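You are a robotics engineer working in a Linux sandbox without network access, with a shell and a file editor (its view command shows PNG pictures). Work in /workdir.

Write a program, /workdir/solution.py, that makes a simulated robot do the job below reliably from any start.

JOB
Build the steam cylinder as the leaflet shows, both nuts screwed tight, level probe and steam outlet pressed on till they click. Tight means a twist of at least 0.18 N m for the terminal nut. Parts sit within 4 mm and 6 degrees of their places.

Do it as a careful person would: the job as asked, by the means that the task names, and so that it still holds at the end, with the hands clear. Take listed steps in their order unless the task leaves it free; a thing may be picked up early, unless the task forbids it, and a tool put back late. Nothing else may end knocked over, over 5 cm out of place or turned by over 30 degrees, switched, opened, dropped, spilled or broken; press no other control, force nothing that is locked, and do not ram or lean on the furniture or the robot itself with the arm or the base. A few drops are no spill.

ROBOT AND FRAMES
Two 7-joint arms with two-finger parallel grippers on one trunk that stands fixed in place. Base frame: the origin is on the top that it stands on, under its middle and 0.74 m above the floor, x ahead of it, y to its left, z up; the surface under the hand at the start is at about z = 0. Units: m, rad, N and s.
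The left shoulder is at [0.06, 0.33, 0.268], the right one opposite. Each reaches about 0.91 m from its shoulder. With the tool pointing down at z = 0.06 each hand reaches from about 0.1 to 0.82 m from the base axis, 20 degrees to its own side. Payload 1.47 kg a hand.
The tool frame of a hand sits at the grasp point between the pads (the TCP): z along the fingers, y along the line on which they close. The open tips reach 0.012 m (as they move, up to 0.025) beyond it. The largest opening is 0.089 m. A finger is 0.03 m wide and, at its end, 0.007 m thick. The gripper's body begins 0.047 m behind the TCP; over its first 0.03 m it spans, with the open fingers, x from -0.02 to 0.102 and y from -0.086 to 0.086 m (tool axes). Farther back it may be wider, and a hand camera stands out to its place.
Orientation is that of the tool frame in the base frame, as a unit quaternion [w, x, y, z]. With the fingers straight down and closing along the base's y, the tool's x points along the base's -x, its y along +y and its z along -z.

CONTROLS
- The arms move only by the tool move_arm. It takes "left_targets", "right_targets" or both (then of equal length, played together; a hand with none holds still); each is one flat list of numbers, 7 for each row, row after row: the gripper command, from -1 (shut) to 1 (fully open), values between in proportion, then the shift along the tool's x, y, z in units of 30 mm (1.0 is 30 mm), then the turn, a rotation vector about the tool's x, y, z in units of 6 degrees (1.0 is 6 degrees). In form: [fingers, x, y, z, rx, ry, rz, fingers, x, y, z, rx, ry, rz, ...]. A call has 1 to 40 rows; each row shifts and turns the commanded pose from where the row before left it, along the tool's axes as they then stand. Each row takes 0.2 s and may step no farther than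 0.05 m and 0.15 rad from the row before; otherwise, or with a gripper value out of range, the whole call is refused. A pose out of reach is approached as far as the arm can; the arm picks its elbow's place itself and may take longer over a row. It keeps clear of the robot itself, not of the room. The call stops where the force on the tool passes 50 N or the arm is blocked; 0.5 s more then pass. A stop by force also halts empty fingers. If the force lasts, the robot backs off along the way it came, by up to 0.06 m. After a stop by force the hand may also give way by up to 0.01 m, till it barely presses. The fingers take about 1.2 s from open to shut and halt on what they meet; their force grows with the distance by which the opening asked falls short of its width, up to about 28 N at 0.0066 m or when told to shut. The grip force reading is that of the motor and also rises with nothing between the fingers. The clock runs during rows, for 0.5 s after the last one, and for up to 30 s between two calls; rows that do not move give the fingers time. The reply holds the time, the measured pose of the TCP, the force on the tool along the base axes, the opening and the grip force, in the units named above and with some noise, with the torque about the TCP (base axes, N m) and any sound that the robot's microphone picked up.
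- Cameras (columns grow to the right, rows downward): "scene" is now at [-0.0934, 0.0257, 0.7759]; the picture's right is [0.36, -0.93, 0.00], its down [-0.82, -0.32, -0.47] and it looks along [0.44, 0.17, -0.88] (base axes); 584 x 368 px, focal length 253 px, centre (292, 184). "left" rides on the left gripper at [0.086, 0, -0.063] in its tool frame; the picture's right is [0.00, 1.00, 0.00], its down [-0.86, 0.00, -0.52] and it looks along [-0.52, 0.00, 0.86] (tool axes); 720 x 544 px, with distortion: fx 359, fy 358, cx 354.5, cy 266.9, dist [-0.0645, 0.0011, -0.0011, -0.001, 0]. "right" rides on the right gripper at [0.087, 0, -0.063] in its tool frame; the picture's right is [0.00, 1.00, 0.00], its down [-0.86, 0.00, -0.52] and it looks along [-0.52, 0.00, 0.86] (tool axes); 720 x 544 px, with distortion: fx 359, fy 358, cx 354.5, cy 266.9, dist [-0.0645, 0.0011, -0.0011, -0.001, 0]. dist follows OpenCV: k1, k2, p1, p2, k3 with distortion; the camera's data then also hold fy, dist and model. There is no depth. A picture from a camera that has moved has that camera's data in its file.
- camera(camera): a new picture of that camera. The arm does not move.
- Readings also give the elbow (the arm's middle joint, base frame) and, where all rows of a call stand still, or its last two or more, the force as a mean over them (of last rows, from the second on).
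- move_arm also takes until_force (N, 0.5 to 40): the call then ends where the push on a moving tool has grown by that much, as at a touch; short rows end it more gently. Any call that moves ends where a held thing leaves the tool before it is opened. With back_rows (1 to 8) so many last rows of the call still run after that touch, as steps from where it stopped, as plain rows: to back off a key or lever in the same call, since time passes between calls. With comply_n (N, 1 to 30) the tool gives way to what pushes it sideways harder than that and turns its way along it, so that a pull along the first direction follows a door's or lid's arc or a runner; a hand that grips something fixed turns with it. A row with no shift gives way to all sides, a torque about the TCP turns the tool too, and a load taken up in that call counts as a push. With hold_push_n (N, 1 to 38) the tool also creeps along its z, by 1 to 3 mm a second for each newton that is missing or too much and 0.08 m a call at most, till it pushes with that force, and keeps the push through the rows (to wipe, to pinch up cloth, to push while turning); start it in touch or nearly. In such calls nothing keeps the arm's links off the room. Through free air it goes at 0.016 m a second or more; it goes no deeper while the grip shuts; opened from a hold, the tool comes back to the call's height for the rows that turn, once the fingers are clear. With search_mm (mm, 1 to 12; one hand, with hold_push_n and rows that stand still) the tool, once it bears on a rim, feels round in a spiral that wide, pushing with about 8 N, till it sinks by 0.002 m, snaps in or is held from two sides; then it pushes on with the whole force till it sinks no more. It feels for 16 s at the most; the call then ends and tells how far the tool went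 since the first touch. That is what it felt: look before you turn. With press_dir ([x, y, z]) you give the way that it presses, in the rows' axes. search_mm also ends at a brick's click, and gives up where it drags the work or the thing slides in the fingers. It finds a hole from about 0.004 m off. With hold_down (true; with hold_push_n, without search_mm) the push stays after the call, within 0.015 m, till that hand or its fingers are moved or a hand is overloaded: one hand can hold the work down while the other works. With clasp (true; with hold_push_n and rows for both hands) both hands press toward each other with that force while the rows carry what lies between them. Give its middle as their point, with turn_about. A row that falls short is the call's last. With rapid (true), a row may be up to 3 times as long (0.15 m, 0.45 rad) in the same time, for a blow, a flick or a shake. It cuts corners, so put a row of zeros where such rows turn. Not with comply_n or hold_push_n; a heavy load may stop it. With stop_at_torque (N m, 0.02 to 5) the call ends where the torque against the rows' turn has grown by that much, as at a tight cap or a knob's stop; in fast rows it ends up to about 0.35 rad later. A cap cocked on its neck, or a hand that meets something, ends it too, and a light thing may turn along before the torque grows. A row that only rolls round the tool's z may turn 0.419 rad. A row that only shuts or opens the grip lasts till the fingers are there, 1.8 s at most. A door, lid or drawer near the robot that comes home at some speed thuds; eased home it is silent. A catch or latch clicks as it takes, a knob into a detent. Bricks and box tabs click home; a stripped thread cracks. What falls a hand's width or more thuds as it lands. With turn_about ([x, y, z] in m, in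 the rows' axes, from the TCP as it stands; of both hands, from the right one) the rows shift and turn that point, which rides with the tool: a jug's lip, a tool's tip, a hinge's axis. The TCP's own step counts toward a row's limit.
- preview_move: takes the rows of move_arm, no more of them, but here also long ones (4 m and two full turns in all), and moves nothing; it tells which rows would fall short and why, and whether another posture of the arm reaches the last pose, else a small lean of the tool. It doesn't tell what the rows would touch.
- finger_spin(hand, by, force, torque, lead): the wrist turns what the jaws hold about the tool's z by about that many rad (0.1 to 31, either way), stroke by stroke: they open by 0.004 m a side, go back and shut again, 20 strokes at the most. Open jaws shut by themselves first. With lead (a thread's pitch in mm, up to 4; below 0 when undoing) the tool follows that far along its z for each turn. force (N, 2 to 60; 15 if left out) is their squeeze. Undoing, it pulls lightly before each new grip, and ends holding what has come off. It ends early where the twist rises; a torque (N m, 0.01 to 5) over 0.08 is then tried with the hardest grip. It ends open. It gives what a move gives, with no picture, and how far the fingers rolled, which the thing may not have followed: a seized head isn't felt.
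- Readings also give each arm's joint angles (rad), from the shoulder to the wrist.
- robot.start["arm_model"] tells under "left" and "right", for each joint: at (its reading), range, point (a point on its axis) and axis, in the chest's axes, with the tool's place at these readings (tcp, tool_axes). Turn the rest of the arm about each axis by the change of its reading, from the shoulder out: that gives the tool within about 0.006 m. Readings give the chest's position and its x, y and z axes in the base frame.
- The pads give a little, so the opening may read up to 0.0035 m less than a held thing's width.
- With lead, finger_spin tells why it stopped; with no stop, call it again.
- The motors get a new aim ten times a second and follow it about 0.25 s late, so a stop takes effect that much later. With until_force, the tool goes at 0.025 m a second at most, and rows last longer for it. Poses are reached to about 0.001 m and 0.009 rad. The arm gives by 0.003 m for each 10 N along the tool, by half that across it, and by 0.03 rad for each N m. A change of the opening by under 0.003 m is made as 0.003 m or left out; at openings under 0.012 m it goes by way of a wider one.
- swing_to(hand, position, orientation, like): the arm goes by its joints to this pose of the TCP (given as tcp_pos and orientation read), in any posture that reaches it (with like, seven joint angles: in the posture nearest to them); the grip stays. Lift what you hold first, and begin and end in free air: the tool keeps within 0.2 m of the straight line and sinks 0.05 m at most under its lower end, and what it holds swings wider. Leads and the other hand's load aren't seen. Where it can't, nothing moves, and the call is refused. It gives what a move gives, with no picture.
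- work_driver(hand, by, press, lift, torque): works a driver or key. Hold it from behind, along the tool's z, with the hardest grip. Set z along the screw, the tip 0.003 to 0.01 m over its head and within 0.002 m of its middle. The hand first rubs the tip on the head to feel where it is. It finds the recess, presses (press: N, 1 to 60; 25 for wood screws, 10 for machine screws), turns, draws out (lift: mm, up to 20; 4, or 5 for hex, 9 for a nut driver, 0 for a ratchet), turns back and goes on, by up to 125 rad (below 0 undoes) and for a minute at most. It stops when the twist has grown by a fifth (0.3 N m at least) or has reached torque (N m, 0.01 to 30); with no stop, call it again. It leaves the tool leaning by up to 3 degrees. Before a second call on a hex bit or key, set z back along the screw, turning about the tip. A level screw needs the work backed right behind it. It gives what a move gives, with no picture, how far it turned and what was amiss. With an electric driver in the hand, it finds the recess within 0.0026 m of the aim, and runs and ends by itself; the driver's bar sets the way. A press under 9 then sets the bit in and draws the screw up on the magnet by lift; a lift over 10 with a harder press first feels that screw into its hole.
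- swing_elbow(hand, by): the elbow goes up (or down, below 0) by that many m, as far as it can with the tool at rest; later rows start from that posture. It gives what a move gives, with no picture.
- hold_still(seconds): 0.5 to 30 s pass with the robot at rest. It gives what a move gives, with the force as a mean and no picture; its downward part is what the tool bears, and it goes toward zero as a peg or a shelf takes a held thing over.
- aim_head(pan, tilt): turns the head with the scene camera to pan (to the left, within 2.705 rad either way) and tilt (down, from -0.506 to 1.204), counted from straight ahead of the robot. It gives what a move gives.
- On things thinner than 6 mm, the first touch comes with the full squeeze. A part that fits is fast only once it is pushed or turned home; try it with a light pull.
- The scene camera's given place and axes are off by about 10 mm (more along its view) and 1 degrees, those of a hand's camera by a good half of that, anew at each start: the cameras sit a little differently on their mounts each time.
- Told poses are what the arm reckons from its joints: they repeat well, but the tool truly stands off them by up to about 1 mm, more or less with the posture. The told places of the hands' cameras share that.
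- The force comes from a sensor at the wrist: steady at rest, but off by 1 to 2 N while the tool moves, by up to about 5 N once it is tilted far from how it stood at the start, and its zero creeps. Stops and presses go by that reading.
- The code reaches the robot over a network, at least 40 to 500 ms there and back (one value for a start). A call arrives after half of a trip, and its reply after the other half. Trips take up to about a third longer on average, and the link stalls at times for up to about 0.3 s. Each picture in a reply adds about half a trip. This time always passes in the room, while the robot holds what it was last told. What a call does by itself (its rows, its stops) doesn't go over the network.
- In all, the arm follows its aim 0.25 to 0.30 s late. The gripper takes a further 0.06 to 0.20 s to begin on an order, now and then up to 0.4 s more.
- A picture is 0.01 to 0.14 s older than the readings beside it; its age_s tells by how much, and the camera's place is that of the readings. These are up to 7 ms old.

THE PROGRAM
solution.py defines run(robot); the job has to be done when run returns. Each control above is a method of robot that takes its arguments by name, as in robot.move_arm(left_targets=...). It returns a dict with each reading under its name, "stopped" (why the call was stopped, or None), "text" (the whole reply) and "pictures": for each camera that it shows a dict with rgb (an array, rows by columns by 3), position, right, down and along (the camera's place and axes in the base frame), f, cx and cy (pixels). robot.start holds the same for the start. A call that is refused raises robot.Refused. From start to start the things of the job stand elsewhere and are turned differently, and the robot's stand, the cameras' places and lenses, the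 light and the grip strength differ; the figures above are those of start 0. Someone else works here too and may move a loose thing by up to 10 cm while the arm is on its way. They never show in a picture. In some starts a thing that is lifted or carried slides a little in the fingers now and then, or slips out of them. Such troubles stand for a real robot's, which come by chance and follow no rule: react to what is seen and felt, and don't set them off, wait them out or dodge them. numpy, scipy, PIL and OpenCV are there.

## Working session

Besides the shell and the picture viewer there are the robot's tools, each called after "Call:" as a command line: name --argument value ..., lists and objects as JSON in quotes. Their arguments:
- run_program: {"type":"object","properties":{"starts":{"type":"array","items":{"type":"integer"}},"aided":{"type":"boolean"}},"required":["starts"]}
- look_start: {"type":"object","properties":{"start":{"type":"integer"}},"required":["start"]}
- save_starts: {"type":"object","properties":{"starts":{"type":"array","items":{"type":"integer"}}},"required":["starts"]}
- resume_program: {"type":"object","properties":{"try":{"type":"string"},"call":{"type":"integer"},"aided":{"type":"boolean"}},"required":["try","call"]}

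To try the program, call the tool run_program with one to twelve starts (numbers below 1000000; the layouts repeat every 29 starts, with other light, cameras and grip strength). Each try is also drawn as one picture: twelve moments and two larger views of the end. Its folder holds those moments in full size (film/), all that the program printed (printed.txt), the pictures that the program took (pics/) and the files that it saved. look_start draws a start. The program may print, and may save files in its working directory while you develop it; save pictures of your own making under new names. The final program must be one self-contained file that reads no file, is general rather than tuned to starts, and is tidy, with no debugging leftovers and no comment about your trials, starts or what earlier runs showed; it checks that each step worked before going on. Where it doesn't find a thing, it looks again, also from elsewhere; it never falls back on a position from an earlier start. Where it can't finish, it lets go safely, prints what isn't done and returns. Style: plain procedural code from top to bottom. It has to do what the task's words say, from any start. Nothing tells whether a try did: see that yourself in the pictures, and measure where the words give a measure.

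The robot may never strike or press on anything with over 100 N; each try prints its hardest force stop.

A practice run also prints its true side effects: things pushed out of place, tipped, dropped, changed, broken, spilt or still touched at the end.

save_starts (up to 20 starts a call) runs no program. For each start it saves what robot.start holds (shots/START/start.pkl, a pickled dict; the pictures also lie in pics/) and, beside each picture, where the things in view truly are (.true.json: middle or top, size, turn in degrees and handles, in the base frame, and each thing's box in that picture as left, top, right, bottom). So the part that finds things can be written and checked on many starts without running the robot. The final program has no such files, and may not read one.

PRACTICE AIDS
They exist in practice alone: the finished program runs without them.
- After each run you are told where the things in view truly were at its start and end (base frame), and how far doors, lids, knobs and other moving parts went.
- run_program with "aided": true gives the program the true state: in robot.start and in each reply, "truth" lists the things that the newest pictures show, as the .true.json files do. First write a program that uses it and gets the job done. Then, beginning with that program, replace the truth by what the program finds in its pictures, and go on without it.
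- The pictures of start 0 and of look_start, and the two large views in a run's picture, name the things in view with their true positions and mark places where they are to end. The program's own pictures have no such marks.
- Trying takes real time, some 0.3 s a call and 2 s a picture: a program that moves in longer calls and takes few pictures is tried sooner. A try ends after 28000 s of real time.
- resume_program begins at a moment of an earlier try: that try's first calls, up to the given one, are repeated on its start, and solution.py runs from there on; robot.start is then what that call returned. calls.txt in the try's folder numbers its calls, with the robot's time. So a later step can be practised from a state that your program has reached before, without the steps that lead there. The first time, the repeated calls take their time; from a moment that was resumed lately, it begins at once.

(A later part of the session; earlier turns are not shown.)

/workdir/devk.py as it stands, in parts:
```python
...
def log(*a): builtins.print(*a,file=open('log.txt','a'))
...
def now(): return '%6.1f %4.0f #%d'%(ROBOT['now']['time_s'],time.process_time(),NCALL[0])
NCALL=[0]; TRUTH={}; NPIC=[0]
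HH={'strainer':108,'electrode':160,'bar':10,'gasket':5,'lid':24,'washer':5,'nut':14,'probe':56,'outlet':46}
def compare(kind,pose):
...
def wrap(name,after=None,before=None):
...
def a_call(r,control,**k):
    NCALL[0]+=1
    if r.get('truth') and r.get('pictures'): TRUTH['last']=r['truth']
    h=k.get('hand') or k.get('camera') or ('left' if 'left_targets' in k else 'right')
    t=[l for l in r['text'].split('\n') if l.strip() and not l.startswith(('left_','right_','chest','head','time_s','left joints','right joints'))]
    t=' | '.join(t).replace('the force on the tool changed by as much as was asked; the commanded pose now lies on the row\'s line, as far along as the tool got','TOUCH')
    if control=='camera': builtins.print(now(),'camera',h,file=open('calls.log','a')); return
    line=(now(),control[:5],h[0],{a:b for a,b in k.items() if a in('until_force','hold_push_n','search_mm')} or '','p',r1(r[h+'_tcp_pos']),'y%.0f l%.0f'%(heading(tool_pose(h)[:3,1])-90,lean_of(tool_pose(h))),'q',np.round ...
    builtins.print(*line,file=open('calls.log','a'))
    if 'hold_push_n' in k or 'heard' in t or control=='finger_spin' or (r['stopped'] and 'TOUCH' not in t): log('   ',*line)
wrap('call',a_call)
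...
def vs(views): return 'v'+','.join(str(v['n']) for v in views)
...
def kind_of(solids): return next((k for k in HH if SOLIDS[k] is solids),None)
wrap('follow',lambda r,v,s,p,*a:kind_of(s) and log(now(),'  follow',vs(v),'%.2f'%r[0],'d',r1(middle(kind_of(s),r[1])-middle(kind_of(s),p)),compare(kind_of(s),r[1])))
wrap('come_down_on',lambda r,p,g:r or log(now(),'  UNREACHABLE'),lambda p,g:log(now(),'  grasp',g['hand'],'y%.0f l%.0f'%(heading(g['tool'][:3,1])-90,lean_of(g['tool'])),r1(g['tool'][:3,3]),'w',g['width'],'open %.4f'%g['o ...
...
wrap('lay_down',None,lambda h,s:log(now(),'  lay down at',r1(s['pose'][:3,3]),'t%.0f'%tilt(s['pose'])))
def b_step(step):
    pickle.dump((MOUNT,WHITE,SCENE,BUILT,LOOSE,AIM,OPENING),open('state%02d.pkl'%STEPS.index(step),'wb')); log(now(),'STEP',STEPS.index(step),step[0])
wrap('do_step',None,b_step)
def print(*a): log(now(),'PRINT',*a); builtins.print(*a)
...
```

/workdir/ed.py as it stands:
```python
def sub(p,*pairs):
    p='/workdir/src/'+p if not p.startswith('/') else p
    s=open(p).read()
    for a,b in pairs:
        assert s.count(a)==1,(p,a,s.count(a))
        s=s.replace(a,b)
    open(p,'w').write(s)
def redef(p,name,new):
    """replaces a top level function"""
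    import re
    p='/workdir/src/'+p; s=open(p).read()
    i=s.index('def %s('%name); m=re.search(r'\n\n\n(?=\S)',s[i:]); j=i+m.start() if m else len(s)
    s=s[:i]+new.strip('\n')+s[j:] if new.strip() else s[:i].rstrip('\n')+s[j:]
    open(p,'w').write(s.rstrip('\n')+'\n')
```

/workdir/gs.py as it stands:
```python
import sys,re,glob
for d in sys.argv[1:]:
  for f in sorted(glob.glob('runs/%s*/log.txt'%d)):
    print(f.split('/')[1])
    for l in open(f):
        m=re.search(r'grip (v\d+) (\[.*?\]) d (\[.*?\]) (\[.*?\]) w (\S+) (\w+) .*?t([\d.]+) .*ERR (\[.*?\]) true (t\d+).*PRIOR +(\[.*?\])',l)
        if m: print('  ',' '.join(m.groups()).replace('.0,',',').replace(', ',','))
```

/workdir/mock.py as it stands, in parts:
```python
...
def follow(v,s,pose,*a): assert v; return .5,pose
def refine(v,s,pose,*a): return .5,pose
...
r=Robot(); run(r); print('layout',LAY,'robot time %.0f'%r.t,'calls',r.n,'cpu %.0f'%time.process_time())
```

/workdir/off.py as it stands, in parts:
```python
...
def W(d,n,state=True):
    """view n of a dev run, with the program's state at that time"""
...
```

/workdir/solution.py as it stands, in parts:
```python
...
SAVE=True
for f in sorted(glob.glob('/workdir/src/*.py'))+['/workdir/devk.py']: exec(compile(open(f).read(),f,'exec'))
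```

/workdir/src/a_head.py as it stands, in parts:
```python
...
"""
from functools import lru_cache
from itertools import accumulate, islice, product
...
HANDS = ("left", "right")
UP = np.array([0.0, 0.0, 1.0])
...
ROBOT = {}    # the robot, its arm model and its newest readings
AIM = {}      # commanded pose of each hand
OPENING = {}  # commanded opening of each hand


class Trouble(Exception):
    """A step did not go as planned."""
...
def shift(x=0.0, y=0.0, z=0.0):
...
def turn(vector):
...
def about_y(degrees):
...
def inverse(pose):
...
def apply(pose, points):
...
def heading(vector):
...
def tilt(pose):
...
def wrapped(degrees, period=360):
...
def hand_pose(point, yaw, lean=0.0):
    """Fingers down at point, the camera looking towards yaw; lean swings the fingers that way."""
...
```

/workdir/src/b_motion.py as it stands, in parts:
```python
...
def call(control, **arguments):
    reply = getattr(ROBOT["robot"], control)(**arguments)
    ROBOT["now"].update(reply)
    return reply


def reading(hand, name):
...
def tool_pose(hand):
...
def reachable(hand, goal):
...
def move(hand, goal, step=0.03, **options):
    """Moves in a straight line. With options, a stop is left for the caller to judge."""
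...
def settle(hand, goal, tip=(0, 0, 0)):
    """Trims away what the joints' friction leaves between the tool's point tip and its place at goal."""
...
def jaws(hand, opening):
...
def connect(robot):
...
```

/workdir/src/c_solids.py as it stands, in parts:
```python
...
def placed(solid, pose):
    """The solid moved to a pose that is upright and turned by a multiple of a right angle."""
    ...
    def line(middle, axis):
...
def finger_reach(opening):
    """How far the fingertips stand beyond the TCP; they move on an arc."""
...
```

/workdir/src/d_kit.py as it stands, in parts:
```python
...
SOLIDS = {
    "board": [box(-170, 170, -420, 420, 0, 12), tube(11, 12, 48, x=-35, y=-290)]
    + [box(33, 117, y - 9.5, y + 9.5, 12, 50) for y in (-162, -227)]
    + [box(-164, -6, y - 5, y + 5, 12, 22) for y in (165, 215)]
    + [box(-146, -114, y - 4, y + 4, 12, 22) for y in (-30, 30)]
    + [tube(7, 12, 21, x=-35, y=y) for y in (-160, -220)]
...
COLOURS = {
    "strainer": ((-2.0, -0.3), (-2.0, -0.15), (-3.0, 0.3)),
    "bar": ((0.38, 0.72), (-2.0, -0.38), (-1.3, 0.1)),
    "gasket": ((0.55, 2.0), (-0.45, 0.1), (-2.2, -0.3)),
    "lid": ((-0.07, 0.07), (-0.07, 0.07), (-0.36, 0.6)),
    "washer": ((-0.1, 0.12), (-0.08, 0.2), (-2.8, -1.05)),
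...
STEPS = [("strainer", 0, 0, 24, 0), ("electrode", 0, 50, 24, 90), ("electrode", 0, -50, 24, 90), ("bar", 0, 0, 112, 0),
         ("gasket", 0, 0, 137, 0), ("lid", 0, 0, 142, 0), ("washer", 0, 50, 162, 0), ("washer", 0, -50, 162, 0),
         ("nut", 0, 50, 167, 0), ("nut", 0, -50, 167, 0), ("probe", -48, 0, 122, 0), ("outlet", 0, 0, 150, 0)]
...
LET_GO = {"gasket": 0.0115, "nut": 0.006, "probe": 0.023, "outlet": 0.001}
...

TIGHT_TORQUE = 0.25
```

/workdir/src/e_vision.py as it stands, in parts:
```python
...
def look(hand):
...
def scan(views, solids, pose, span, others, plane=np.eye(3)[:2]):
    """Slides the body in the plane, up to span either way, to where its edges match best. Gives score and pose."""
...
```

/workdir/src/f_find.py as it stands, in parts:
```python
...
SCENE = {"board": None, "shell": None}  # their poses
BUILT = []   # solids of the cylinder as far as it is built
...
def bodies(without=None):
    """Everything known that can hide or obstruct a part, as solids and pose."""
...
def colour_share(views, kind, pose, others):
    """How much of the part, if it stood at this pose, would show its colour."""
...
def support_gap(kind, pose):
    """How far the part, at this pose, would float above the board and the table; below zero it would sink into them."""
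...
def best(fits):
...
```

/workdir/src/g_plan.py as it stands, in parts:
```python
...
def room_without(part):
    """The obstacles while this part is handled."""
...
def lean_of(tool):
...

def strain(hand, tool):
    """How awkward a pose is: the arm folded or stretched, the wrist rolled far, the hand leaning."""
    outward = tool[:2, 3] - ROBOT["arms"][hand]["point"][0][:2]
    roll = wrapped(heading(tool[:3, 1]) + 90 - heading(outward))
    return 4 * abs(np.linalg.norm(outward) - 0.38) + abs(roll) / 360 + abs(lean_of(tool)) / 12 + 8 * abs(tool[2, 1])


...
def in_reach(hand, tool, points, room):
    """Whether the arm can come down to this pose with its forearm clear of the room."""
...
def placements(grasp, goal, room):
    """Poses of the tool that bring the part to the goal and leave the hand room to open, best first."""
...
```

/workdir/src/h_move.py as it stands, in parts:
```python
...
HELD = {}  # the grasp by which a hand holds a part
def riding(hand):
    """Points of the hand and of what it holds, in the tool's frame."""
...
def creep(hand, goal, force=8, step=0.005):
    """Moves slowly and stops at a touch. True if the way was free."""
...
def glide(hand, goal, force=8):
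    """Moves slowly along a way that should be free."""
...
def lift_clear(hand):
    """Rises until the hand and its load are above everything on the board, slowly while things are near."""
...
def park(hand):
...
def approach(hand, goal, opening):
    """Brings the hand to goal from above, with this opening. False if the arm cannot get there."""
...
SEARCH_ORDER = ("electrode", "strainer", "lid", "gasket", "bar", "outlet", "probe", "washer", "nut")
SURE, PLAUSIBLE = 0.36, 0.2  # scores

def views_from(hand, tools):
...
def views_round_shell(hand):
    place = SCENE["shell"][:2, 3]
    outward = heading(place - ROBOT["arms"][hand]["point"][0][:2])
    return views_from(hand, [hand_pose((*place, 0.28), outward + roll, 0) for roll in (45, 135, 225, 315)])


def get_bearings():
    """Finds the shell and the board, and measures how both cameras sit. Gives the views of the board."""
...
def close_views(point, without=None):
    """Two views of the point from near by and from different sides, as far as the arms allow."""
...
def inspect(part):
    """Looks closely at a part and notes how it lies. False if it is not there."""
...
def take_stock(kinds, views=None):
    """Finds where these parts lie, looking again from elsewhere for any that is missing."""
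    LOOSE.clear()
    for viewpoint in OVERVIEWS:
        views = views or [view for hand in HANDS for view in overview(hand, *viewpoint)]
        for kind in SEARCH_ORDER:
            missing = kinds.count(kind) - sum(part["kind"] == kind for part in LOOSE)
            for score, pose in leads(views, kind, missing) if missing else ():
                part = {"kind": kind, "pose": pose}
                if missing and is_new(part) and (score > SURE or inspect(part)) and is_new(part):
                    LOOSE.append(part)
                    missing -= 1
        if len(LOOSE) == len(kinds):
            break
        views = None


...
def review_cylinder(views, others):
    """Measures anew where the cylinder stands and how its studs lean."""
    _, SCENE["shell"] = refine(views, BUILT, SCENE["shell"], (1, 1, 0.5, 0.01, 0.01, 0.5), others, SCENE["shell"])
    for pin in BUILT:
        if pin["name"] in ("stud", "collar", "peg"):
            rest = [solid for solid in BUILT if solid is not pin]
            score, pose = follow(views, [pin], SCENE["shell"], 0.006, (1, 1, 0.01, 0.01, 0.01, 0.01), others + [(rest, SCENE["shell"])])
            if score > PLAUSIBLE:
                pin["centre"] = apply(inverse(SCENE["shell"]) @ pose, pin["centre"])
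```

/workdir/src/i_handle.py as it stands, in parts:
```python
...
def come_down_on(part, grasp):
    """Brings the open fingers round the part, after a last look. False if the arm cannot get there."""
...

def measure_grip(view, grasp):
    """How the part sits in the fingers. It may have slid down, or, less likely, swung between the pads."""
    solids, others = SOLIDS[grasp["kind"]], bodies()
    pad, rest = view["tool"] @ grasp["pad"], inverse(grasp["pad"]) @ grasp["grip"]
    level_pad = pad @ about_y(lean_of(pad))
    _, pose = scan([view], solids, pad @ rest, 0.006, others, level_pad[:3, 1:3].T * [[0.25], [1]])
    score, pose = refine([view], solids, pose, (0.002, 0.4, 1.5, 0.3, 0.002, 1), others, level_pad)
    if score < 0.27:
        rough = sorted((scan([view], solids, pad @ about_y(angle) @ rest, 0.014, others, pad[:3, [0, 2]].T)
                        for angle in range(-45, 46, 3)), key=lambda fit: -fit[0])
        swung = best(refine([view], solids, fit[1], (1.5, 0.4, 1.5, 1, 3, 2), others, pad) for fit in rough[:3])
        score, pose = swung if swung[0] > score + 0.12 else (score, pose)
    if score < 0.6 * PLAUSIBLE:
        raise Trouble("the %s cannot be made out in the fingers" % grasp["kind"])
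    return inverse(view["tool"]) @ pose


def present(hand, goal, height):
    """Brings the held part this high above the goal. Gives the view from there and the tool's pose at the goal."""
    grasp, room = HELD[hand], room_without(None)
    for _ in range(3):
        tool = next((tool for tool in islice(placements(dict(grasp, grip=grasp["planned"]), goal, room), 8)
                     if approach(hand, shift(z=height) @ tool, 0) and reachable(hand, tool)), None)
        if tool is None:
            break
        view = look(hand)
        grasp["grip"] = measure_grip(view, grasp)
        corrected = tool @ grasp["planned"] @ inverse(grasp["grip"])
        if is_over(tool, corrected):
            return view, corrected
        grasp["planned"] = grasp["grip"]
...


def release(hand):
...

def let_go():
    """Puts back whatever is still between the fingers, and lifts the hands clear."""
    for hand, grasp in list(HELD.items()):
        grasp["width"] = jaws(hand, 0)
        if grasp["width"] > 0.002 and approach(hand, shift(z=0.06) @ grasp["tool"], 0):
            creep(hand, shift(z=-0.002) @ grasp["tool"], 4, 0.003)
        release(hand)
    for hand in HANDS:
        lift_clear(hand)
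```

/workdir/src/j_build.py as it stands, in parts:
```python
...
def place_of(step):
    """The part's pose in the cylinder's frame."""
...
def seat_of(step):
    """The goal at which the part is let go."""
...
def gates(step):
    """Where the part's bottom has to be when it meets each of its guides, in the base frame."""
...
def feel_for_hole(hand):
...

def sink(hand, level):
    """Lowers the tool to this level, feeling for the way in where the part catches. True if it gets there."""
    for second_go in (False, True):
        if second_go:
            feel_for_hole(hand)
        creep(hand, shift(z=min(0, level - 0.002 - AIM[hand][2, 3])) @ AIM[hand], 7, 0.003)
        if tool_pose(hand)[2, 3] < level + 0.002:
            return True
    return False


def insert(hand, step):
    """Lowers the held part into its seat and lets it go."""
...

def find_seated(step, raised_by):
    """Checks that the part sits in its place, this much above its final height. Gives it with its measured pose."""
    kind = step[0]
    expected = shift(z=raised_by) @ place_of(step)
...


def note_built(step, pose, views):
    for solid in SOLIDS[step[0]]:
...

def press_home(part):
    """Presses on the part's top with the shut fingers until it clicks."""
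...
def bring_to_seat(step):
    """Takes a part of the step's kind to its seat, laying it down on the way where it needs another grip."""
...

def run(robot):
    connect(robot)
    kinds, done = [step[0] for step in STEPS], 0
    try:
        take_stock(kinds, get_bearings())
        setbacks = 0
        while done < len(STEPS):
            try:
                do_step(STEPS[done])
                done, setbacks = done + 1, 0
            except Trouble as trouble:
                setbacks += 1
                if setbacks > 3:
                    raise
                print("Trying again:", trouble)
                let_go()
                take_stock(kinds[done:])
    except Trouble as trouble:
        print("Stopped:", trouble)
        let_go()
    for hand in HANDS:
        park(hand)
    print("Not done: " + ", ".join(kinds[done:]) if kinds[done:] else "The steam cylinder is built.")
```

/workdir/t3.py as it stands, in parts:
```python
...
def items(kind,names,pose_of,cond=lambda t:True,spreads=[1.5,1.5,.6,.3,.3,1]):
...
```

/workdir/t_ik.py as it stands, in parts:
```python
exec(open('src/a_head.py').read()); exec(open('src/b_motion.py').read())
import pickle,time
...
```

```bash
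cd /workdir; python3 gs.py 02 2>&1 | cut -c1-200 | head -90
```

```text
020_start0
020_start2
020_start6
020_start9
021_start0
   v24 [49.0] [0,1.7,-2.3] [0.6,-0,-0.0] 0.013 strainer 0.5 [1.7,1.2,2.0] t0 [0.7,1.8,-0.3]
   v30 [47.0] [0,-1.3,-1.3] [-0.1,0,1.0] 0.0058 electrode 0.3 [0.1,0.7,2.3] t0 [0,-0.5,1.0]
   v36 [35.0] [-0,-0.4,1.5] [-0,0,-1.1] 0.0058 electrode 0.3 [-0,0.6,-1.1] t0 [-0,0.2,0.4]
   v42 [41.0] [-0.3,0.6,-0.6] [0,-0,-0.0] 0.0259 bar 0.2 [0.7,-1.5,-0.3] t0 [0.1,-1.5,-1.0]
   v46 [29.0] [-0,1.5,-0.3] [-0.1,-0,0.3] 0.0259 bar 0.3 [1.4,0.4,-0.0] t1 [-0.1,0.4,-0.4]
   v52 [73.0] [-0,-0.3,-0.3] [-0.1,0,-0.3] 0.0083 gasket 0.3 [-0.6,1.2,-0.2] t0 [-1,1.4,-0.6]
   v58 [44.0] [-0,-0.4,-1.2] [0.1,0,0.1] 0.0259 lid 0.2 [0.4,0.9,1.6] t0 [0.4,0.5,0.4]
   v64 [36.0] [-0,-0.9,0.1] [0,0,-0.0] 0.0223 washer 0.2 [-0.9,0.9,0.2] t0 [-1.1,0,0.3]
   v70 [19,27,34,21.0] [2.8,0.9,-0.6] [0.2,-7.4,0.4] 0.0223 washer 7.4 [2.9,2.1,1.0] t0 [0.8,-0,0.3]
   v82 [24,28,34,28.0] [0,1.5,-1.1] [0.1,0,-0.0] 0.022 washer 0.2 [2.3,0.6,0.8] t1 [0.9,1.3,-0.3]
   v88 [47.0] [-0,1.4,-0.6] [0.1,0,0.0] 0.0256 nut 0.3 [1.3,0.8,0.3] t0 [0.1,1.5,-0.3]
   v97 [39.0] [-0,1.5,-1.2] [0,0,0.0] 0.0259 nut 0.3 [2,0.4,1.1] t0 [0.7,1.2,-0.1]
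021_start2
   v20 [35.0] [0,-1.2,2.1] [-0.4,0,0.0] 0.0128 strainer 0.2 [-2.1,-1.4,0.2] t1 [-1.3,-1.9,2.3]
   v26 [42.0] [0,-0.2,-4.3] [-0,-0,0.7] 0.0056 electrode 0.0 [-1,0.2,4.7] t0 [-1,0.1,0.4]
   v27 [42.0] [0,0.3,2.1] [0,0,-0.8] 0.0056 electrode 0.6 [-0.9,0.1,1.7] t1 [-0.9,0.4,3.8]
   v33 [47.0] [0,1.1,-1.9] [0.4,0,0.7] 0.0056 electrode 0.3 [-0.8,-1,1.6] t0 [-0.8,-0.3,-0.4]
   v39 [48.0] [0.4,1.8,-0.7] [-0.2,0,0.3] 0.0259 bar 0.2 [-2,1.2,0.9] t0 [0.2,1.2,0.2]
   v43 [36.0] [-0,-1.4,3.1] [-0,-0,-0.1] 0.0259 bar 0.2 [-1.1,-0.4,0.3] t0 [0.3,-0.4,3.3]
   v49 [66.0] [0,0.4,-0.0] [0.1,0,-0.9] 0.0083 gasket 0.1 [-1,-0.2,0.4] t0 [0.2,0.1,0.2]
   v55 [38.0] [0,0.3,-0.7] [-0.1,0,0.0] 0.0259 lid 0.1 [-1.4,-0.4,1.2] t0 [-1.4,-0.1,0.4]
   v61 [33.0] [-0,0.8,-0.4] [0,0,0.0] 0.0237 washer 0.2 [-1.3,-0.4,0.7] t0 [-1,0.3,0.3]
   v67 [35.0] [-0,-1.4,0.1] [-0.1,0,-0.1] 0.0237 washer 0.2 [-2,-0.5,0.3] t0 [-0.8,-1.2,0.4]
   v73 [41.0] [-0,0.5,-1.3] [0,0,0.0] 0.0256 nut 0.3 [-0.1,-0.7,1.4] t0 [0.1,-0.3,0.1]
   v82 [49.0] [-0,-1.4,-1.0] [-0,0,-0.1] 0.0256 nut 0.1 [-1.6,0.7,0.6] t2 [-0.4,-0.1,-0.4]
   v91 [44.0] [-0,0.3,-0.6] [0,0,-0.2] 0.0056 probe 89.8 [-0.8,-1.4,1.3] t90 [-0.6,-1.6,0.7]
   v95 [40.0] [-0.2,-1.6,-0.5] [0.2,-0,-0.2] 0.0157 probe 0.4 [-2,0.1,0.1] t0 [-0.3,0.3,-0.5]
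   v103 [30.0] [0,0.4,1.7] [-0,0,-0.1] 0.0227 outlet 100.9 [0.6,0.1,-0.7] t101 [0.8,-0.1,1.0]
   v107 [38.0] [-0.6,0.2,-0.9] [0,0,-0.0] 0.0227 outlet 0.1 [0.7,0.1,1.5] t0 [0.7,0.2,0.4]
021_start6
   v16 [35.0] [0,0,0.9] [-0.1,0,-0.0] 0.0129 strainer 0.2 [-1.8,0,0.9] t0 [-1.9,0.1,1.7]
   v22 [40.0] [0,0.8,-2.2] [-0.2,0,-0.3] 0.0056 electrode 0.2 [0.1,-0.8,2.5] t0 [0.1,0.2,0.4]
   v28 [48.0] [0,0.8,-2.6] [0,0,-0.5] 0.0056 electrode 0.1 [0.4,-0.7,3.0] t0 [0.4,0.1,0.4]
   v29 [44.0] [0,0.2,2.8] [-0.4,-0,0.6] 0.0056 electrode 0.7 [-0.3,-1,-1.1] t1 [-0.3,-0.5,1.7]
   v35 [22,55,39,53.0] [-1.7,0.2,8.1] [0.1,21.4,0.5] 0.0259 bar 21.3 [-0.1,-1.1,-21.0] t3 [0,-0.1,2.8]
021_start9
   v16 [42.0] [-0,-0.2,-0.3] [0.2,0,0.1] 0.0128 strainer 0.4 [-0.5,-1.3,-0.3] t1 [-0.2,-1.5,-0.7]
   v22 [40.0] [0,1.2,1.2] [0.3,0,-0.6] 0.0058 electrode 0.2 [0.5,-0.3,2.4] t0 [0.5,0.6,3.5]
   v28 [49.0] [0,1.1,1.7] [0.2,-0,-1.1] 0.0058 electrode 0.1 [0.3,-0.4,-1.1] t0 [0.3,0.6,0.6]
   v34 [25,50,50,34.0] [2.7,0.1,0.4] [0.6,-0.4,0.1] 0.0259 bar 0.7 [0.2,-0.6,1.3] t0 [0.1,1.9,0.6]
   v38 [36.0] [-0,-0.3,-0.7] [-0,-0,-0.2] 0.0259 bar 0.2 [-0.4,-2.2,0.6] t0 [-0.1,-2.2,-0.1]
   v44 [72.0] [0,-0,-0.7] [-0,0,-0.3] 0.008 gasket 0.2 [0.2,-0.5,0.6] t0 [0,-0.3,-0.1]
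   v50 [37.0] [-0,0.8,-1.4] [-0,0,0.2] 0.0259 lid 0.1 [0.5,-0.3,1.3] t0 [0.5,0.5,-0.0]
   v56 [34.0] [-0,0.6,-1.2] [-0.1,0,0.0] 0.023 washer 0.2 [-0.3,-1.3,0.4] t0 [-0.8,-1.1,-0.8]
   v62 [34.0] [0,0.6,-1.2] [-0,0,0.1] 0.0237 washer 0.1 [-0.6,0.2,0.4] t0 [-0.3,0.7,-0.8]
   v68 [50.0] [0,0.8,-1.0] [0,0,0.0] 0.0256 nut 0.2 [0.4,-0.5,0.4] t0 [0.6,0.2,-0.6]
   v77 [44.0] [-0,0.4,-1.2] [0,0,0.0] 0.0253 nut 0.0 [-0.2,-1.1,0.9] t0 [-0.5,-0.8,-0.3]
   v86 [37.0] [0,1.1,0.3] [0,-0,-0.7] 0.0157 probe 90.0 [0.5,-1.3,-0.0] t90 [-0.4,-0.4,0.2]
   v90 [42.0] [-0.3,0.6,-0.6] [-0.4,0,0.1] 0.0157 probe 0.5 [0.5,0.9,1.2] t1 [-0.2,0.8,0.6]
   v98 [49.0] [0,-0.3,-0.3] [0.3,0,0.6] 0.0461 outlet 101.4 [0,0.2,0.9] t101 [-0,0.4,0.6]
   v102 [54.0] [-0.5,1,-0.8] [0.1,0,-0.0] 0.0227 outlet 0.2 [1.3,-0.6,0.5] t0 [1.4,0.4,-0.5]
```

```bash
cd /workdir; cat off.py | head -60; python3 -c "
from off import *
import cv2
a=W('021.2',13); b=W('021.2',1); c=W('021.2',7)
ims=[v['lens']['rgb'] for v in (a,W('021.2',8))]
cv2.imwrite('/tmp/e.png',np.hstack(ims)[...,::-1])
"
```

```text
# offline harness
import pickle,glob,time,sys,os
for f in sorted(glob.glob('/workdir/src/*.py')): exec(compile(open(f).read(),f,'exec'))
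np.set_printoptions(suppress=True,precision=2,linewidth=170)
def V(d,n):
    p=pickle.load(open('%s/%s.pkl'%(d,n),'rb')); v=make_view(p.get('hand','right'),p['pic'],p['tool'],p['w']); v['truth']=p['truth']; v['name']=n; return v
def T(d,name): return [t for t in pickle.load(open(d+'/all.pkl','rb')) if name in t['name']]
def mm(p): return (p[:3,3]*1000).round(1)
def overlay(v,bodies,others=[],scale=3,pad=15,crop=True,size=None):
    P=[project(v,apply(inverse(camera_pose(v))@pose,outline(v,s,pose,others)[0])) for s,pose in bodies]; P=np.vstack(P)
    im=v['lens']['rgb'][:,:,::-1]; x0=y0=0
    if crop and len(P):
        x0,y0=np.maximum(P.min(0)-pad,0).astype(int); x1,y1=(P.max(0)+pad).astype(int); im=im[y0:y1,x0:x1]
    if size: scale=size/max(im.shape[:2])
    im=cv2.resize(im,None,fx=scale,fy=scale,interpolation=cv2.INTER_CUBIC)
    im=(255*(im/255.)**.75).astype(np.uint8)
    for u in P-[x0,y0]: cv2.circle(im,tuple(int(round(((k+.5)*scale-.5)*16)) for k in u),16,(255,0,255),-1,cv2.LINE_AA,4)
    return im
from mont import mont
DS=sorted(glob.glob('/workdir/runs/017_*'))
def fitdims(build,par,free,data,reaches=(3,2,2),sig=1.5):
    """data: list of [views,pose,spreads,others,(mount)]; per-item pose is refitted together with the dimensions"""
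    par=dict(par); par0=dict(par)
    def pts(p,sp,eye):
        out=[edges_of(s,sp,eye) for s in build(p) if s['edges']]; return np.vstack([o[0] for o in out]),np.vstack([o[1] for o in out])
    for reach in reaches:
        A=np.eye(len(free))/sig**2*4; b=np.array([(par0[k]-par[k]) for k in free])/sig**2*4; scs=[]
        for it in data:
            views,pose,spreads,others,mount=it; MOUNT.update(mount); solids=build(par)
            sc,pose=refine(views,solids,pose,spreads,others); it[1]=pose; scs.append(sc)
            sp6=np.r_[np.array(spreads[:3])/1000,np.radians(spreads[3:])]; fr=shift(*apply(pose,solids[0]['centre']))
            J=[];g=[];w=[]
            for v in views:
                cam=camera_pose(v); eye=apply(inverse(pose),cam[:3,3]); sp=4*np.linalg.norm(eye-solids[0]['centre'])/359
                P,D=pts(par,sp,eye); ok=in_sight(v,apply(pose,P),[(solids,pose)]+others); tc=inverse(cam)@pose
                u=project(v,apply(tc,P)); al=unit(project(v,apply(tc,P+1e-4*D))-u); n=np.c_[-al[:,1],al[:,0]]
                cols=[]
                for k in free:
                    for e in (1e-4,-1e-4):
                        Q=pts({**par,k:par[k]+e},sp,eye)[0]
                        if Q.shape==P.shape: break
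                    cols.append(((project(v,apply(tc,Q))-u)*n).sum(1)/e)
                for way in np.eye(6): cols.append(((project(v,apply(inverse(cam)@fr@nudge(.01*way*sp6)@inverse(fr)@pose,P))-u)*n).sum(1)/.01)
                gap,tr=nearest_edges(v,u[ok],n[ok],reach); J.append(np.array(cols).T[ok]); g.append(gap); w.append(tr/(1+(gap/(.5*reach))**2))
            J=np.vstack(J);g=np.concatenate(g);w=np.concatenate(w); H=(J.T*w)@J; r=(J.T*w)@g; k=len(free)
            Hi=np.linalg.inv(H[k:,k:]+np.eye(6)); A+=H[:k,:k]-H[:k,k:]@Hi@H[k:,:k]; b+=r[:k]-H[:k,k:]@Hi@r[k:]
        d=np.linalg.solve(A,b)
        for k,x in zip(free,d): par[k]+=x
    print('score %.2f'%np.mean(scs),{k:(round(float(par[k]),2),round(float(s),2)) for k,s in zip(free,np.sqrt(np.diag(np.linalg.inv(A))))})
    return par
def CAL(d): 
    c=pickle.load(open('cal.pkl','rb')); return {h:c[d,h] for h in HANDS}
HH={'strainer':108,'electrode':160,'bar':10,'gasket':5,'lid':24,'washer':5,'nut':14,'probe':56,'outlet':46}
def compare(kind,pose,truth):
    c=apply(pose,[0,0,HH[kind]/2000]); ts=[t for t in truth if kind in t['name']]
    if not ts: return '%s: no truth'%kind,0
    t=min(ts,key=lambda t:np.linalg.norm(c-t['centre'])); e=(c-t['centre'])*1000
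    if t['tilt']>20 and t['tilt']<160: dy=wrapped(heading(pose[:3,2])-t['yaw']-90,180)
    elif kind in('lid','bar','electrode'): dy=wrapped(heading(pose[:3,0])-t['yaw']-(0 if kind=='electrode' else 90),360 if kind=='lid' else 180)
    else: dy=0
```

View /tmp/e.png

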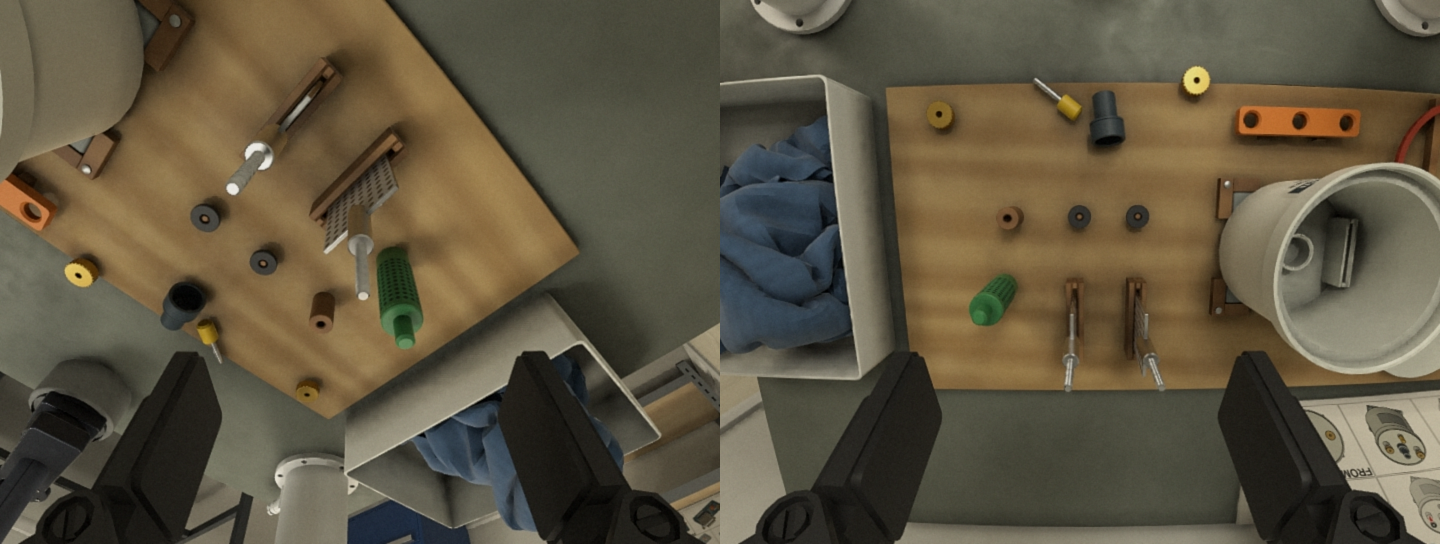

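```bash
cd /workdir; cp -r src src_021; cat > /tmp/e1.py <<'EOF'
import sys; sys.path.insert(0,'/workdir')
from ed import *
sub('a_head.py',("from functools import lru_cache","from contextlib import suppress\nfrom functools import lru_cache"),
 ("OPENING = {}  # commanded opening of each hand","OPENING = {}  # commanded opening of each hand\nCLICKS = []   # when the microphone heard something snap home"))
sub('b_motion.py',('''    ROBOT["now"].update(reply)
    return reply''','''    ROBOT["now"].update(reply)
    if "snap" in str(reply.get("heard", "")):
        CLICKS.append(reply["time_s"])
    return reply'''))
redef('i_handle.py','measure_grip','''
def measure_grip(view, grasp):
    """How the part sits in the fingers; it may have slid down a little."""
    solids, others = SOLIDS[grasp["kind"]], bodies()
    pad = view["tool"] @ grasp["pad"]
    level_pad = pad @ about_y(lean_of(pad))
    _, pose = scan([view], solids, shift(z=-0.003) @ view["tool"] @ grasp["grip"], 0.004, others, level_pad[:3, 1:3].T * [[0.35], [1]])
    score, pose = refine([view], solids, pose, (0.002, 0.4, 1, 0.3, 0.002, 1), others, level_pad)
    return inverse(view["tool"]) @ pose if score > PLAUSIBLE else grasp["grip"]
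''')
redef('i_handle.py','present','''
def present(hand, goal, height):
    """Brings the held part this high above the goal. Gives the view from there and the tool's pose at the goal."""
    grasp = HELD[hand]
    for tool in islice(placements(dict(grasp, grip=grasp["planned"]), goal, room_without(None)), 8):
        if approach(hand, shift(z=height) @ tool, 0) and reachable(hand, tool):
            view = look(hand)
            grasp["grip"] = measure_grip(view, grasp)
            return view, tool @ grasp["planned"] @ inverse(grasp["grip"])
    raise Trouble("the %s cannot be brought to its place in this grip" % grasp["kind"])
''')
redef('i_handle.py','let_go','''
def let_go():
    """Puts back whatever is still between the fingers, and lifts the hands clear."""
    for hand, grasp in list(HELD.items()):
        with suppress(Trouble):
            grasp["width"] = jaws(hand, 0)
            if grasp["width"] > 0.002 and approach(hand, shift(z=0.06) @ grasp["tool"], 0):
                creep(hand, shift(z=-0.002) @ grasp["tool"], 4, 0.003)
        release(hand)
    for hand in HANDS:
        lift_clear(hand)
''')
redef('j_build.py','sink','''
def sink(hand, level):
    """Lowers the tool to this level, feeling for the way in where the part catches. True if it gets there."""
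    leeway = np.clip(0.35 * (AIM[hand][2, 3] - level), 0.002, 0.006)
    for second_go in (False, True):
        if second_go:
            feel_for_hole(hand)
        creep(hand, shift(z=min(0, level - 0.002 - AIM[hand][2, 3])) @ AIM[hand], 7, 0.003)
        if tool_pose(hand)[2, 3] < level + leeway:
            return True
    return False
''')
redef('j_build.py','insert','''
def thread_in(hand, gate_tools, seated_tool):
    """Lowers the held part past each of its guides in turn. True if it reaches its seat."""
    creep(hand, shift(z=0.003) @ gate_tools[0], 4)
    settle(hand, gate_tools[0], HELD[hand]["grip"][:3, 3])
    for above, below in zip(gate_tools, gate_tools[1:]):
        if not (sink(hand, below[2, 3] + 0.005) and creep(hand, shift(*(below - above)[:2, 3]) @ AIM[hand], 10)):
            return False
    return sink(hand, seated_tool[2, 3])


def insert(hand, step):
    """Lowers the held part into its seat and lets it go."""
    for _ in range(3):
        seat, before = seat_of(step), SCENE["shell"]
        view, tool = present(hand, seat, next(gates(step))[2] - seat["pose"][2, 3] + 0.022)
        grip = HELD[hand]["grip"]
        review_cylinder([view], [(SOLIDS[step[0]], view["tool"] @ grip)])
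        tool = SCENE["shell"] @ inverse(before) @ tool
        if thread_in(hand, [shift(*(gate + 0.002 * UP - (tool @ grip)[:3, 3])) @ tool for gate in gates(step)], tool):
            release(hand)
            return
        glide(hand, shift(z=view["tool"][2, 3] - AIM[hand][2, 3]) @ AIM[hand], 15)
    raise Trouble("the %s does not go into its place" % step[0])
''')
redef('j_build.py','find_seated','''
def find_seated(step):
    """Looks for the step's part in its place, home or not. Gives its pose, or None."""
    kind, home = step[0], SCENE["shell"] @ place_of(step)
    views, others = close_views(np.r_[home[:2, 3], 0.19]), bodies()
    if not views:
        return None
    fits = [follow(views, SOLIDS[kind], shift(z=height) @ home, 0.005, (1.5, 1.5, 1.5, 2, 2, 2), others)
            for height in np.arange(0, LET_GO.get(kind, 0) + 0.002, 0.003)]
    score, pose = best(by_colour(views, kind, fit, others) for fit in fits)
    if score < PLAUSIBLE:
        return None
    review_cylinder(views, [(SOLIDS[kind], pose)])
    return pose


def is_home(step, pose):
    return pose is not None and pose[2, 3] < place_of(step)[2, 3] + 0.0035
''')
redef('j_build.py','note_built','''
def note_built(step, pose):
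    """Adds the part to the cylinder; its pins stand where they were measured."""
    for solid in SOLIDS[step[0]]:
        built = dict(placed(solid, place_of(step)), edges=solid["round"])
        if solid["name"] in PINS:
            built["centre"][:2] = apply(inverse(SCENE["shell"]) @ pose, solid["centre"])[:2]
        BUILT.append(built)
''')
redef('j_build.py','tighten','''
def tighten(pose):
    """Runs the nut down its stud until it takes the torque."""
    nut, room = {"kind": "nut", "pose": shift(*pose[:3, 3])}, room_without(None)
    grip_point = pose[:3, 3] + (finger_reach(NUT_WIDTH) + 0.001) * UP
    options = [(hand, hand_pose(grip_point, outward_heading(hand, pose[:3, 3]) + roll - 180)) for hand in HANDS for roll in (75, 105)]
    for hand, tool in sorted(options, key=lambda option: strain(*option)):
        grasp = {"hand": hand, "tool": tool, "opening": NUT_WIDTH + 0.014}
        if in_reach(hand, tool, riding(hand), room) and come_down_on(nut, grasp):
            break
    else:
        raise Trouble("no hand can turn the nut")
    start, turned = AIM[hand], 0
    for _ in range(5):
        reply = call("finger_spin", hand=hand, by=15, force=15, torque=TIGHT_TORQUE, lead=1000 * PITCH)
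        AIM[hand], OPENING[hand] = tool_pose(hand), reading(hand, "gripper_width")
        turned += reply["fingers rolled"]
        if reply["stopped"]:
            break
        move(hand, shift(z=-min(turned * PITCH / (2 * np.pi), LET_GO["nut"])) @ start)
    jaws(hand, grasp["opening"])
    lift_clear(hand)
    if "torque" not in (reply["stopped"] or ""):
        raise Trouble("the nut did not get tight")
''')
redef('j_build.py','press_home','''
def press_home(kind, pose):
    """Presses on the part's top with the shut fingers until it clicks."""
    room, top = room_without(None), apply(pose, UP * max(map(top_of, SOLIDS[kind])))
    options = [(hand, hand_pose(top + finger_reach(0) * UP, yaw)) for hand in HANDS for yaw in range(0, 360, 45)]
    for hand, tool in sorted(options, key=lambda option: strain(*option)):
        if in_reach(hand, tool, riding(hand), room) and approach(hand, shift(z=0.03) @ tool, 0):
            break
    else:
        raise Trouble("no hand can press the %s" % kind)
    glide(hand, shift(z=0.008) @ tool)
    settle(hand, tool)
    free, force = np.array(reading(hand, "wrist_force")), np.zeros(3)
    creep(hand, shift(z=-0.04) @ AIM[hand], 4, 0.002)
    for _ in range(40):
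        stopped = move(hand, shift(*(0.00015 * force[:2]), -0.0025) @ AIM[hand], stop_at_torque=5)["stopped"]
        force = reading(hand, "wrist_force") - free
        if CLICKS or stopped or force[2] > 46:
            break
    move(hand, shift(z=0.02) @ tool_pose(hand), 0.005)
    lift_clear(hand)
    if not CLICKS:
        raise Trouble("the %s did not click" % kind)
''')
redef('j_build.py','do_step','''
def do_step(index, after_trouble):
    """Does one step of the leaflet. After trouble, it first finds out how things now stand."""
    step, kind, pose = STEPS[index], STEPS[index][0], None
    if after_trouble:
        let_go()
        pose = find_seated(step)
        take_stock([later[0] for later in STEPS[index + (pose is not None):]])
    if pose is None:
        CLICKS.clear()
        bring_to_seat(step)
        pose = find_seated(step)
    if pose is not None and kind == "nut":
        tighten(pose)
        pose = find_seated(step)
    if pose is not None and kind in ("probe", "outlet") and not (CLICKS and is_home(step, pose)):
        CLICKS.clear()
        press_home(kind, pose)
        pose = find_seated(step)
    if not is_home(step, pose):
        raise Trouble("the %s does not sit in its place" % kind)
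    note_built(step, pose)
''')
redef('j_build.py','run','''
def run(robot):
    connect(robot)
    done, setbacks = 0, 0
    try:
        take_stock([step[0] for step in STEPS], get_bearings())
        while done < len(STEPS):
            try:
                do_step(done, setbacks > 0)
                done, setbacks = done + 1, 0
            except Trouble as trouble:
                setbacks += 1
                if setbacks > 4:
                    raise
                print("Trying again:", trouble)
    except Trouble as trouble:
        print("Stopped:", trouble)
        with suppress(Trouble):
            let_go()
    for hand in HANDS:
        with suppress(Trouble):
            park(hand)
    print("Not done: " + ", ".join(step[0] for step in STEPS[done:]) if STEPS[done:] else "The steam cylinder is built.")
''')
redef('f_find.py','judged','''
def by_colour(views, kind, fit, others):
    """The fit, with its score lowered where its colour is wrong."""
    score, pose = fit
    return score * (min(1, 0.3 + 1.4 * colour_share(views, kind, pose, others)) if kind in COLOURS else 1), pose


def judged(views, kind, fit, others):
    """The fit of a loose part, with its score lowered where its colour or its support is wrong."""
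    score, pose = by_colour(views, kind, fit, others)
    if kind != "electrode" or tilt(pose) > 10:
        score *= np.exp(-(max(0, abs(support_gap(kind, pose)) - 0.0015) / 0.003) ** 2)
    return score, pose
''')
sub('d_kit.py',("TIGHT_TORQUE = 0.25",'PINS = ("stud", "collar", "peg")  # these may lean\n\nNUT_WIDTH, PITCH, TIGHT_TORQUE = 0.0256, 0.001, 0.25'))
sub('h_move.py',('if pin["name"] in ("stud", "collar", "peg"):','if pin["name"] in PINS:'),
 ('''    outward = heading(place - ROBOT["arms"][hand]["point"][0][:2])
    return views_from(hand, [hand_pose((*place, 0.28), outward + roll, 0) for roll in (45, 135, 225, 315)])''',
 '''    return views_from(hand, [hand_pose((*place, 0.28), outward_heading(hand, place) + roll) for roll in (45, 135, 225, 315)])'''),
 ("(score > SURE or inspect(part))","((score > SURE and kind != kinds[0]) or inspect(part))"),("SURE, PLAUSIBLE = 0.36, 0.2","SURE, PLAUSIBLE = 0.3, 0.2"))
sub('g_plan.py',('''def strain(hand, tool):''','''def outward_heading(hand, point):
    return heading(point[:2] - ROBOT["arms"][hand]["point"][0][:2])


def strain(hand, tool):'''),
('''    outward = tool[:2, 3] - ROBOT["arms"][hand]["point"][0][:2]
    roll = wrapped(heading(tool[:3, 1]) + 90 - heading(outward))
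    return 4 * abs(np.linalg.norm(outward) - 0.38)''','''    distance = np.linalg.norm(tool[:2, 3] - ROBOT["arms"][hand]["point"][0][:2])
    roll = wrapped(heading(tool[:3, 1]) + 90 - outward_heading(hand, tool[:3, 3]))
    return 4 * abs(distance - 0.4)'''))
EOF
python3 /tmp/e1.py; grep -n "snap" runs/021_start2/calls.log | head -3 | cut -c1-250; cat mock.py | head -80; ls runs/021_start2 | grep -v "^v[0-9]"
```

```text
551:1290.9   47 #551 move_ l  p [306.1, 179.4, 202.3] y-225 l-0 q [30, -36, 1, 153, 0, 62, -14] F [-1.5, 0.5, 15.2] w 0.0 heard: snap
633:1458.6   60 #633 move_ l  p [353.4, 179.4, 220.2] y-225 l-0 q [27, -28, 0, 144, 0, 63, -18] F [-5.7, 2.5, 20.4] w 0.0 heard: snap
# kinematic mock: control flow and planning only; vision is replaced by the truth
import sys,os,glob,pickle,time
for f in sorted(glob.glob('/workdir/src/*.py')): exec(compile(open(f).read(),f,'exec'))
sys.path.insert(0,'/workdir'); from tab import load
LAY=int(sys.argv[1]); st=pickle.load(open('/workdir/shots/0/start.pkl','rb')); th=load(LAY)
HH={'strainer':108,'electrode':160,'bar':10,'gasket':5,'lid':24,'washer':5,'nut':14,'probe':56,'outlet':46}
src=open('/workdir/t8h.py').read(); exec(src[src.index('NAMES='):src.index('def setup')])
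WORLD=[{'kind':k,'pose':true_pose(k,t)} for k,n in NAMES.items() for t in th.get(n,[])]
SH=shift(*th['cylinder shell'][0]['centre'][:2])
class Robot:
    Refused=type('Refused',(Exception,),{})
    start=st
    def __init__(s): s.p={}; s.w={h:FULL_OPENING for h in HANDS}; s.t=0; s.held={}; s.n=0
    def reply(s,**k):
        r=dict(stopped=None,text='',time_s=s.t,pictures={}); s.n+=1
        for h in HANDS:
            p=s.p.setdefault(h,tool_pose(h)); x,y,z,w=Rotation.from_matrix(p[:3,:3]).as_quat()
            r.update({h+'_tcp_pos':p[:3,3].copy(),h+'_orientation':[w,x,y,z],h+'_gripper_width':s.w[h],h+'_wrist_force':[0,0,0]})
            if h in s.held: s.held[h][0]['pose']=p@s.held[h][1]
        r.update(k); return r
    def preview_move(s,**k): return {'text':'every row is in reach'}
    def swing_to(s,hand,position,orientation,like):
        w,x,y,z=orientation; p=shift(*position); p[:3,:3]=Rotation.from_quat([x,y,z,w]).as_matrix(); s.p[hand]=p; s.t+=2.5; return s.reply()
    def hold_still(s,seconds): s.t+=seconds; return s.reply()
    def camera(s,camera): return s.reply(pictures={camera:st['pictures'][camera]})
    def finger_spin(s,hand,**k): s.t+=150; return s.reply(stopped='torque')
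    def move_arm(s,**k):
        h='left' if 'left_targets' in k else 'right'; rows=np.reshape(k[h+'_targets'],(-1,7)); p=s.p.setdefault(h,tool_pose(h))
        for r in rows:
            assert np.linalg.norm(r[1:4])*.03<=.05 and np.linalg.norm(r[4:])*np.radians(6)<=.15,r
            p=p@shift(*(r[1:4]*.03))@turn(r[4:]*np.radians(6)); s.t+=max(.2,np.linalg.norm(r[1:4])*.03/.025*('until_force' in k))
        s.p[h]=p; s.t+=.8; w=(rows[-1,0]+1)/2*FULL_OPENING
        if w>0: s.held.pop(h,None); s.w[h]=w
        elif h not in s.held:
            s.w[h]=0
            if LAST and is_near(LAST[0]['tool'],p,.004,3):
                g=LAST.pop(); part=near(g['kind'],middle(g['kind'],g['tool']@g['grip'])); s.held[h]=(part,inverse(p)@part['pose']); s.w[h]=g['width']
        return s.reply(text='heard: snap' if 'stop_at_torque' in k else '')
LAST=[]
def near(kind,point): return min((p for p in WORLD if p['kind']==kind),key=lambda p:np.linalg.norm(middle(kind,p['pose'])-point))
def make_view(hand,picture,tool,opening): return dict(hand=hand,tool=tool,opening=opening)
def find_shell(v): return .6,SH
def calibrate(h,a,b): SCENE.update(shell=SH,board=SH); return .6
def leads(v,kind,n): return [(.5,p['pose']) for p in WORLD if p['kind']==kind and np.linalg.norm((p['pose']-SH)[:2,3])>.08]
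def identify(v,kind,point,*a): assert v; return .5,near(kind,point)['pose']
def follow(v,s,pose,*a): assert v; return .5,pose
def refine(v,s,pose,*a): return .5,pose
def measure_grip(v,g): return g['grip']
cd0=come_down_on
def come_down_on(part,g):
    print('   %4.0f %3.0fs %s %s y%.0f l%.0f w%.0f'%(ROBOT['robot'].t,time.process_time(),part['kind'],g['hand'],heading(g['tool'][:3,1])-90,lean_of(g['tool']),g['width']*1000)); LAST[:]=[g]; return cd0(part,g)
r=Robot(); run(r); print('layout',LAY,'robot time %.0f'%r.t,'calls',r.n,'cpu %.0f'%time.process_time())
calls.log
calls.txt
film
film.png
log.txt
pics
printed.txt
solution.py
state00.pkl
state01.pkl
state02.pkl
state03.pkl
state04.pkl
state05.pkl
state06.pkl
state07.pkl
state08.pkl
state09.pkl
state10.pkl
state11.pkl
```

```bash
cd /workdir; grep -h "first touch" runs/021*/calls.log | sed 's/.*first touch//' | cut -c1-200 | sort | uniq | head -30; cat > /tmp/e2.py <<'EOF'
import sys; sys.path.insert(0,'/workdir')
from ed import *
sub('b_motion.py',('''if "snap" in str(reply.get("heard", "")):''','''if any(line.startswith("heard") and "snap" in line for line in reply["text"].splitlines()):'''))
sub('/workdir/mock.py',("return s.reply(stopped='torque')","return s.reply(stopped='torque',**{'fingers rolled':15})"),
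 ("def measure_grip(v,g)","def by_colour(v,k,f,o): return f\ndef measure_grip(v,g)"))
sub('/workdir/devk.py',("def b_step(step):\n","def b_step(i,again):\n    step=STEPS[i]\n"),
 ("wrap('follow',lambda r,v,s,p,*a:kind_of(s) and log(","INSEAT=[0]\nwrap('find_seated',lambda r,s:(INSEAT.__setitem__(0,0),log(now(),'  seated',SEAT[-1][0] if SEAT else None,'%.2f'%max([0]+[x[1] for x in SEAT]),None if r is None else 'dz %.1f '%((r-place_of(s))[2,3]*1000)+compare(s[0],r))),lambda s:(INSEAT.__setitem__(0,1),SEAT.clear()))\nSEAT=[]\nwrap('by_colour',lambda r,v,*a:INSEAT[0] and SEAT.append((vs(v),r[0])))\nwrap('follow',lambda r,v,s,p,*a:kind_of(s) and not INSEAT[0] and log("),
 ("if 'hold_push_n' in k or 'heard' in t","if 'stop_at_torque' in k: PRESS[:]=PRESS[-1:]+[r[h+'_wrist_force']]; t+=' before %s'%PRESS[0]; line+=(PRESS[0],)\n    if 'hold_push_n' in k or 'heard' in t"),
 ("NCALL=[0];","PRESS=[]; NCALL=[0];"))
EOF
python3 /tmp/e2.py; python3 mock.py 0 | tail -22
```

```text
: [-0.0002, -0.001, -0.001]
: [-0.0004, 0.0001, -0.0009]
: [-0.0006, 0.0014, 0.0]
: [-0.0008, -0.0004, -0.0181] | stopped in row 1 (right hand): it sank and bears again, or is held from two sides; the commanded pose is now the measured one
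: [-0.0011, -0.0006, -0.0011]
: [-0.0022, 0.0013, -0.0012]
: [0.0003, -0.0028, -0.0007]
: [0.001, -0.0021, -0.0007]
: [0.0032, -0.0025, 0.0]
     73   1s strainer right y-150 l0 w13
    119   1s electrode left y-180 l0 w6
    172   2s electrode right y-180 l0 w6
    229   4s bar right y-90 l-30 w26
    277   4s bar right y-90 l0 w26
    328   5s gasket left y-225 l0 w8
    375   5s lid left y-180 l0 w24
    425   6s washer left y-225 l0 w24
    476   7s washer right y-105 l0 w24
    528   7s nut right y-105 l0 w26Traceback (most recent call last):
  File "/workdir/mock.py", line 53, in <module>
    r=Robot(); run(r); print('layout',LAY,'robot time %.0f'%r.t,'calls',r.n,'cpu %.0f'%time.process_time())
               ~~~^^^
  File "/workdir/src/j_build.py", line 192, in run
    do_step(done, setbacks > 0)
    ~~~~~~~^^^^^^^^^^^^^^^^^^^^
  File "/workdir/src/j_build.py", line 174, in do_step
    tighten(pose)
    ~~~~~~~^^^^^^
  File "/workdir/src/j_build.py", line 102, in tighten
    if in_reach(hand, tool, riding(hand), room) and come_down_on(nut, grasp):
                                                    ~~~~~~~~~~~~^^^^^^^^^^^^
  File "/workdir/mock.py", line 52, in come_down_on
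    print('   %4.0f %3.0fs %s %s y%.0f l%.0f w%.0f'%(ROBOT['robot'].t,time.process_time(),part['kind'],g['hand'],heading(g['tool'][:3,1])-90,lean_of(g['tool']),g['width']*1000)); LAST[:]=[g]; return cd0(part,g)
                                                                                                                                                                ~^^^^^^^^^
KeyError: 'width'
```

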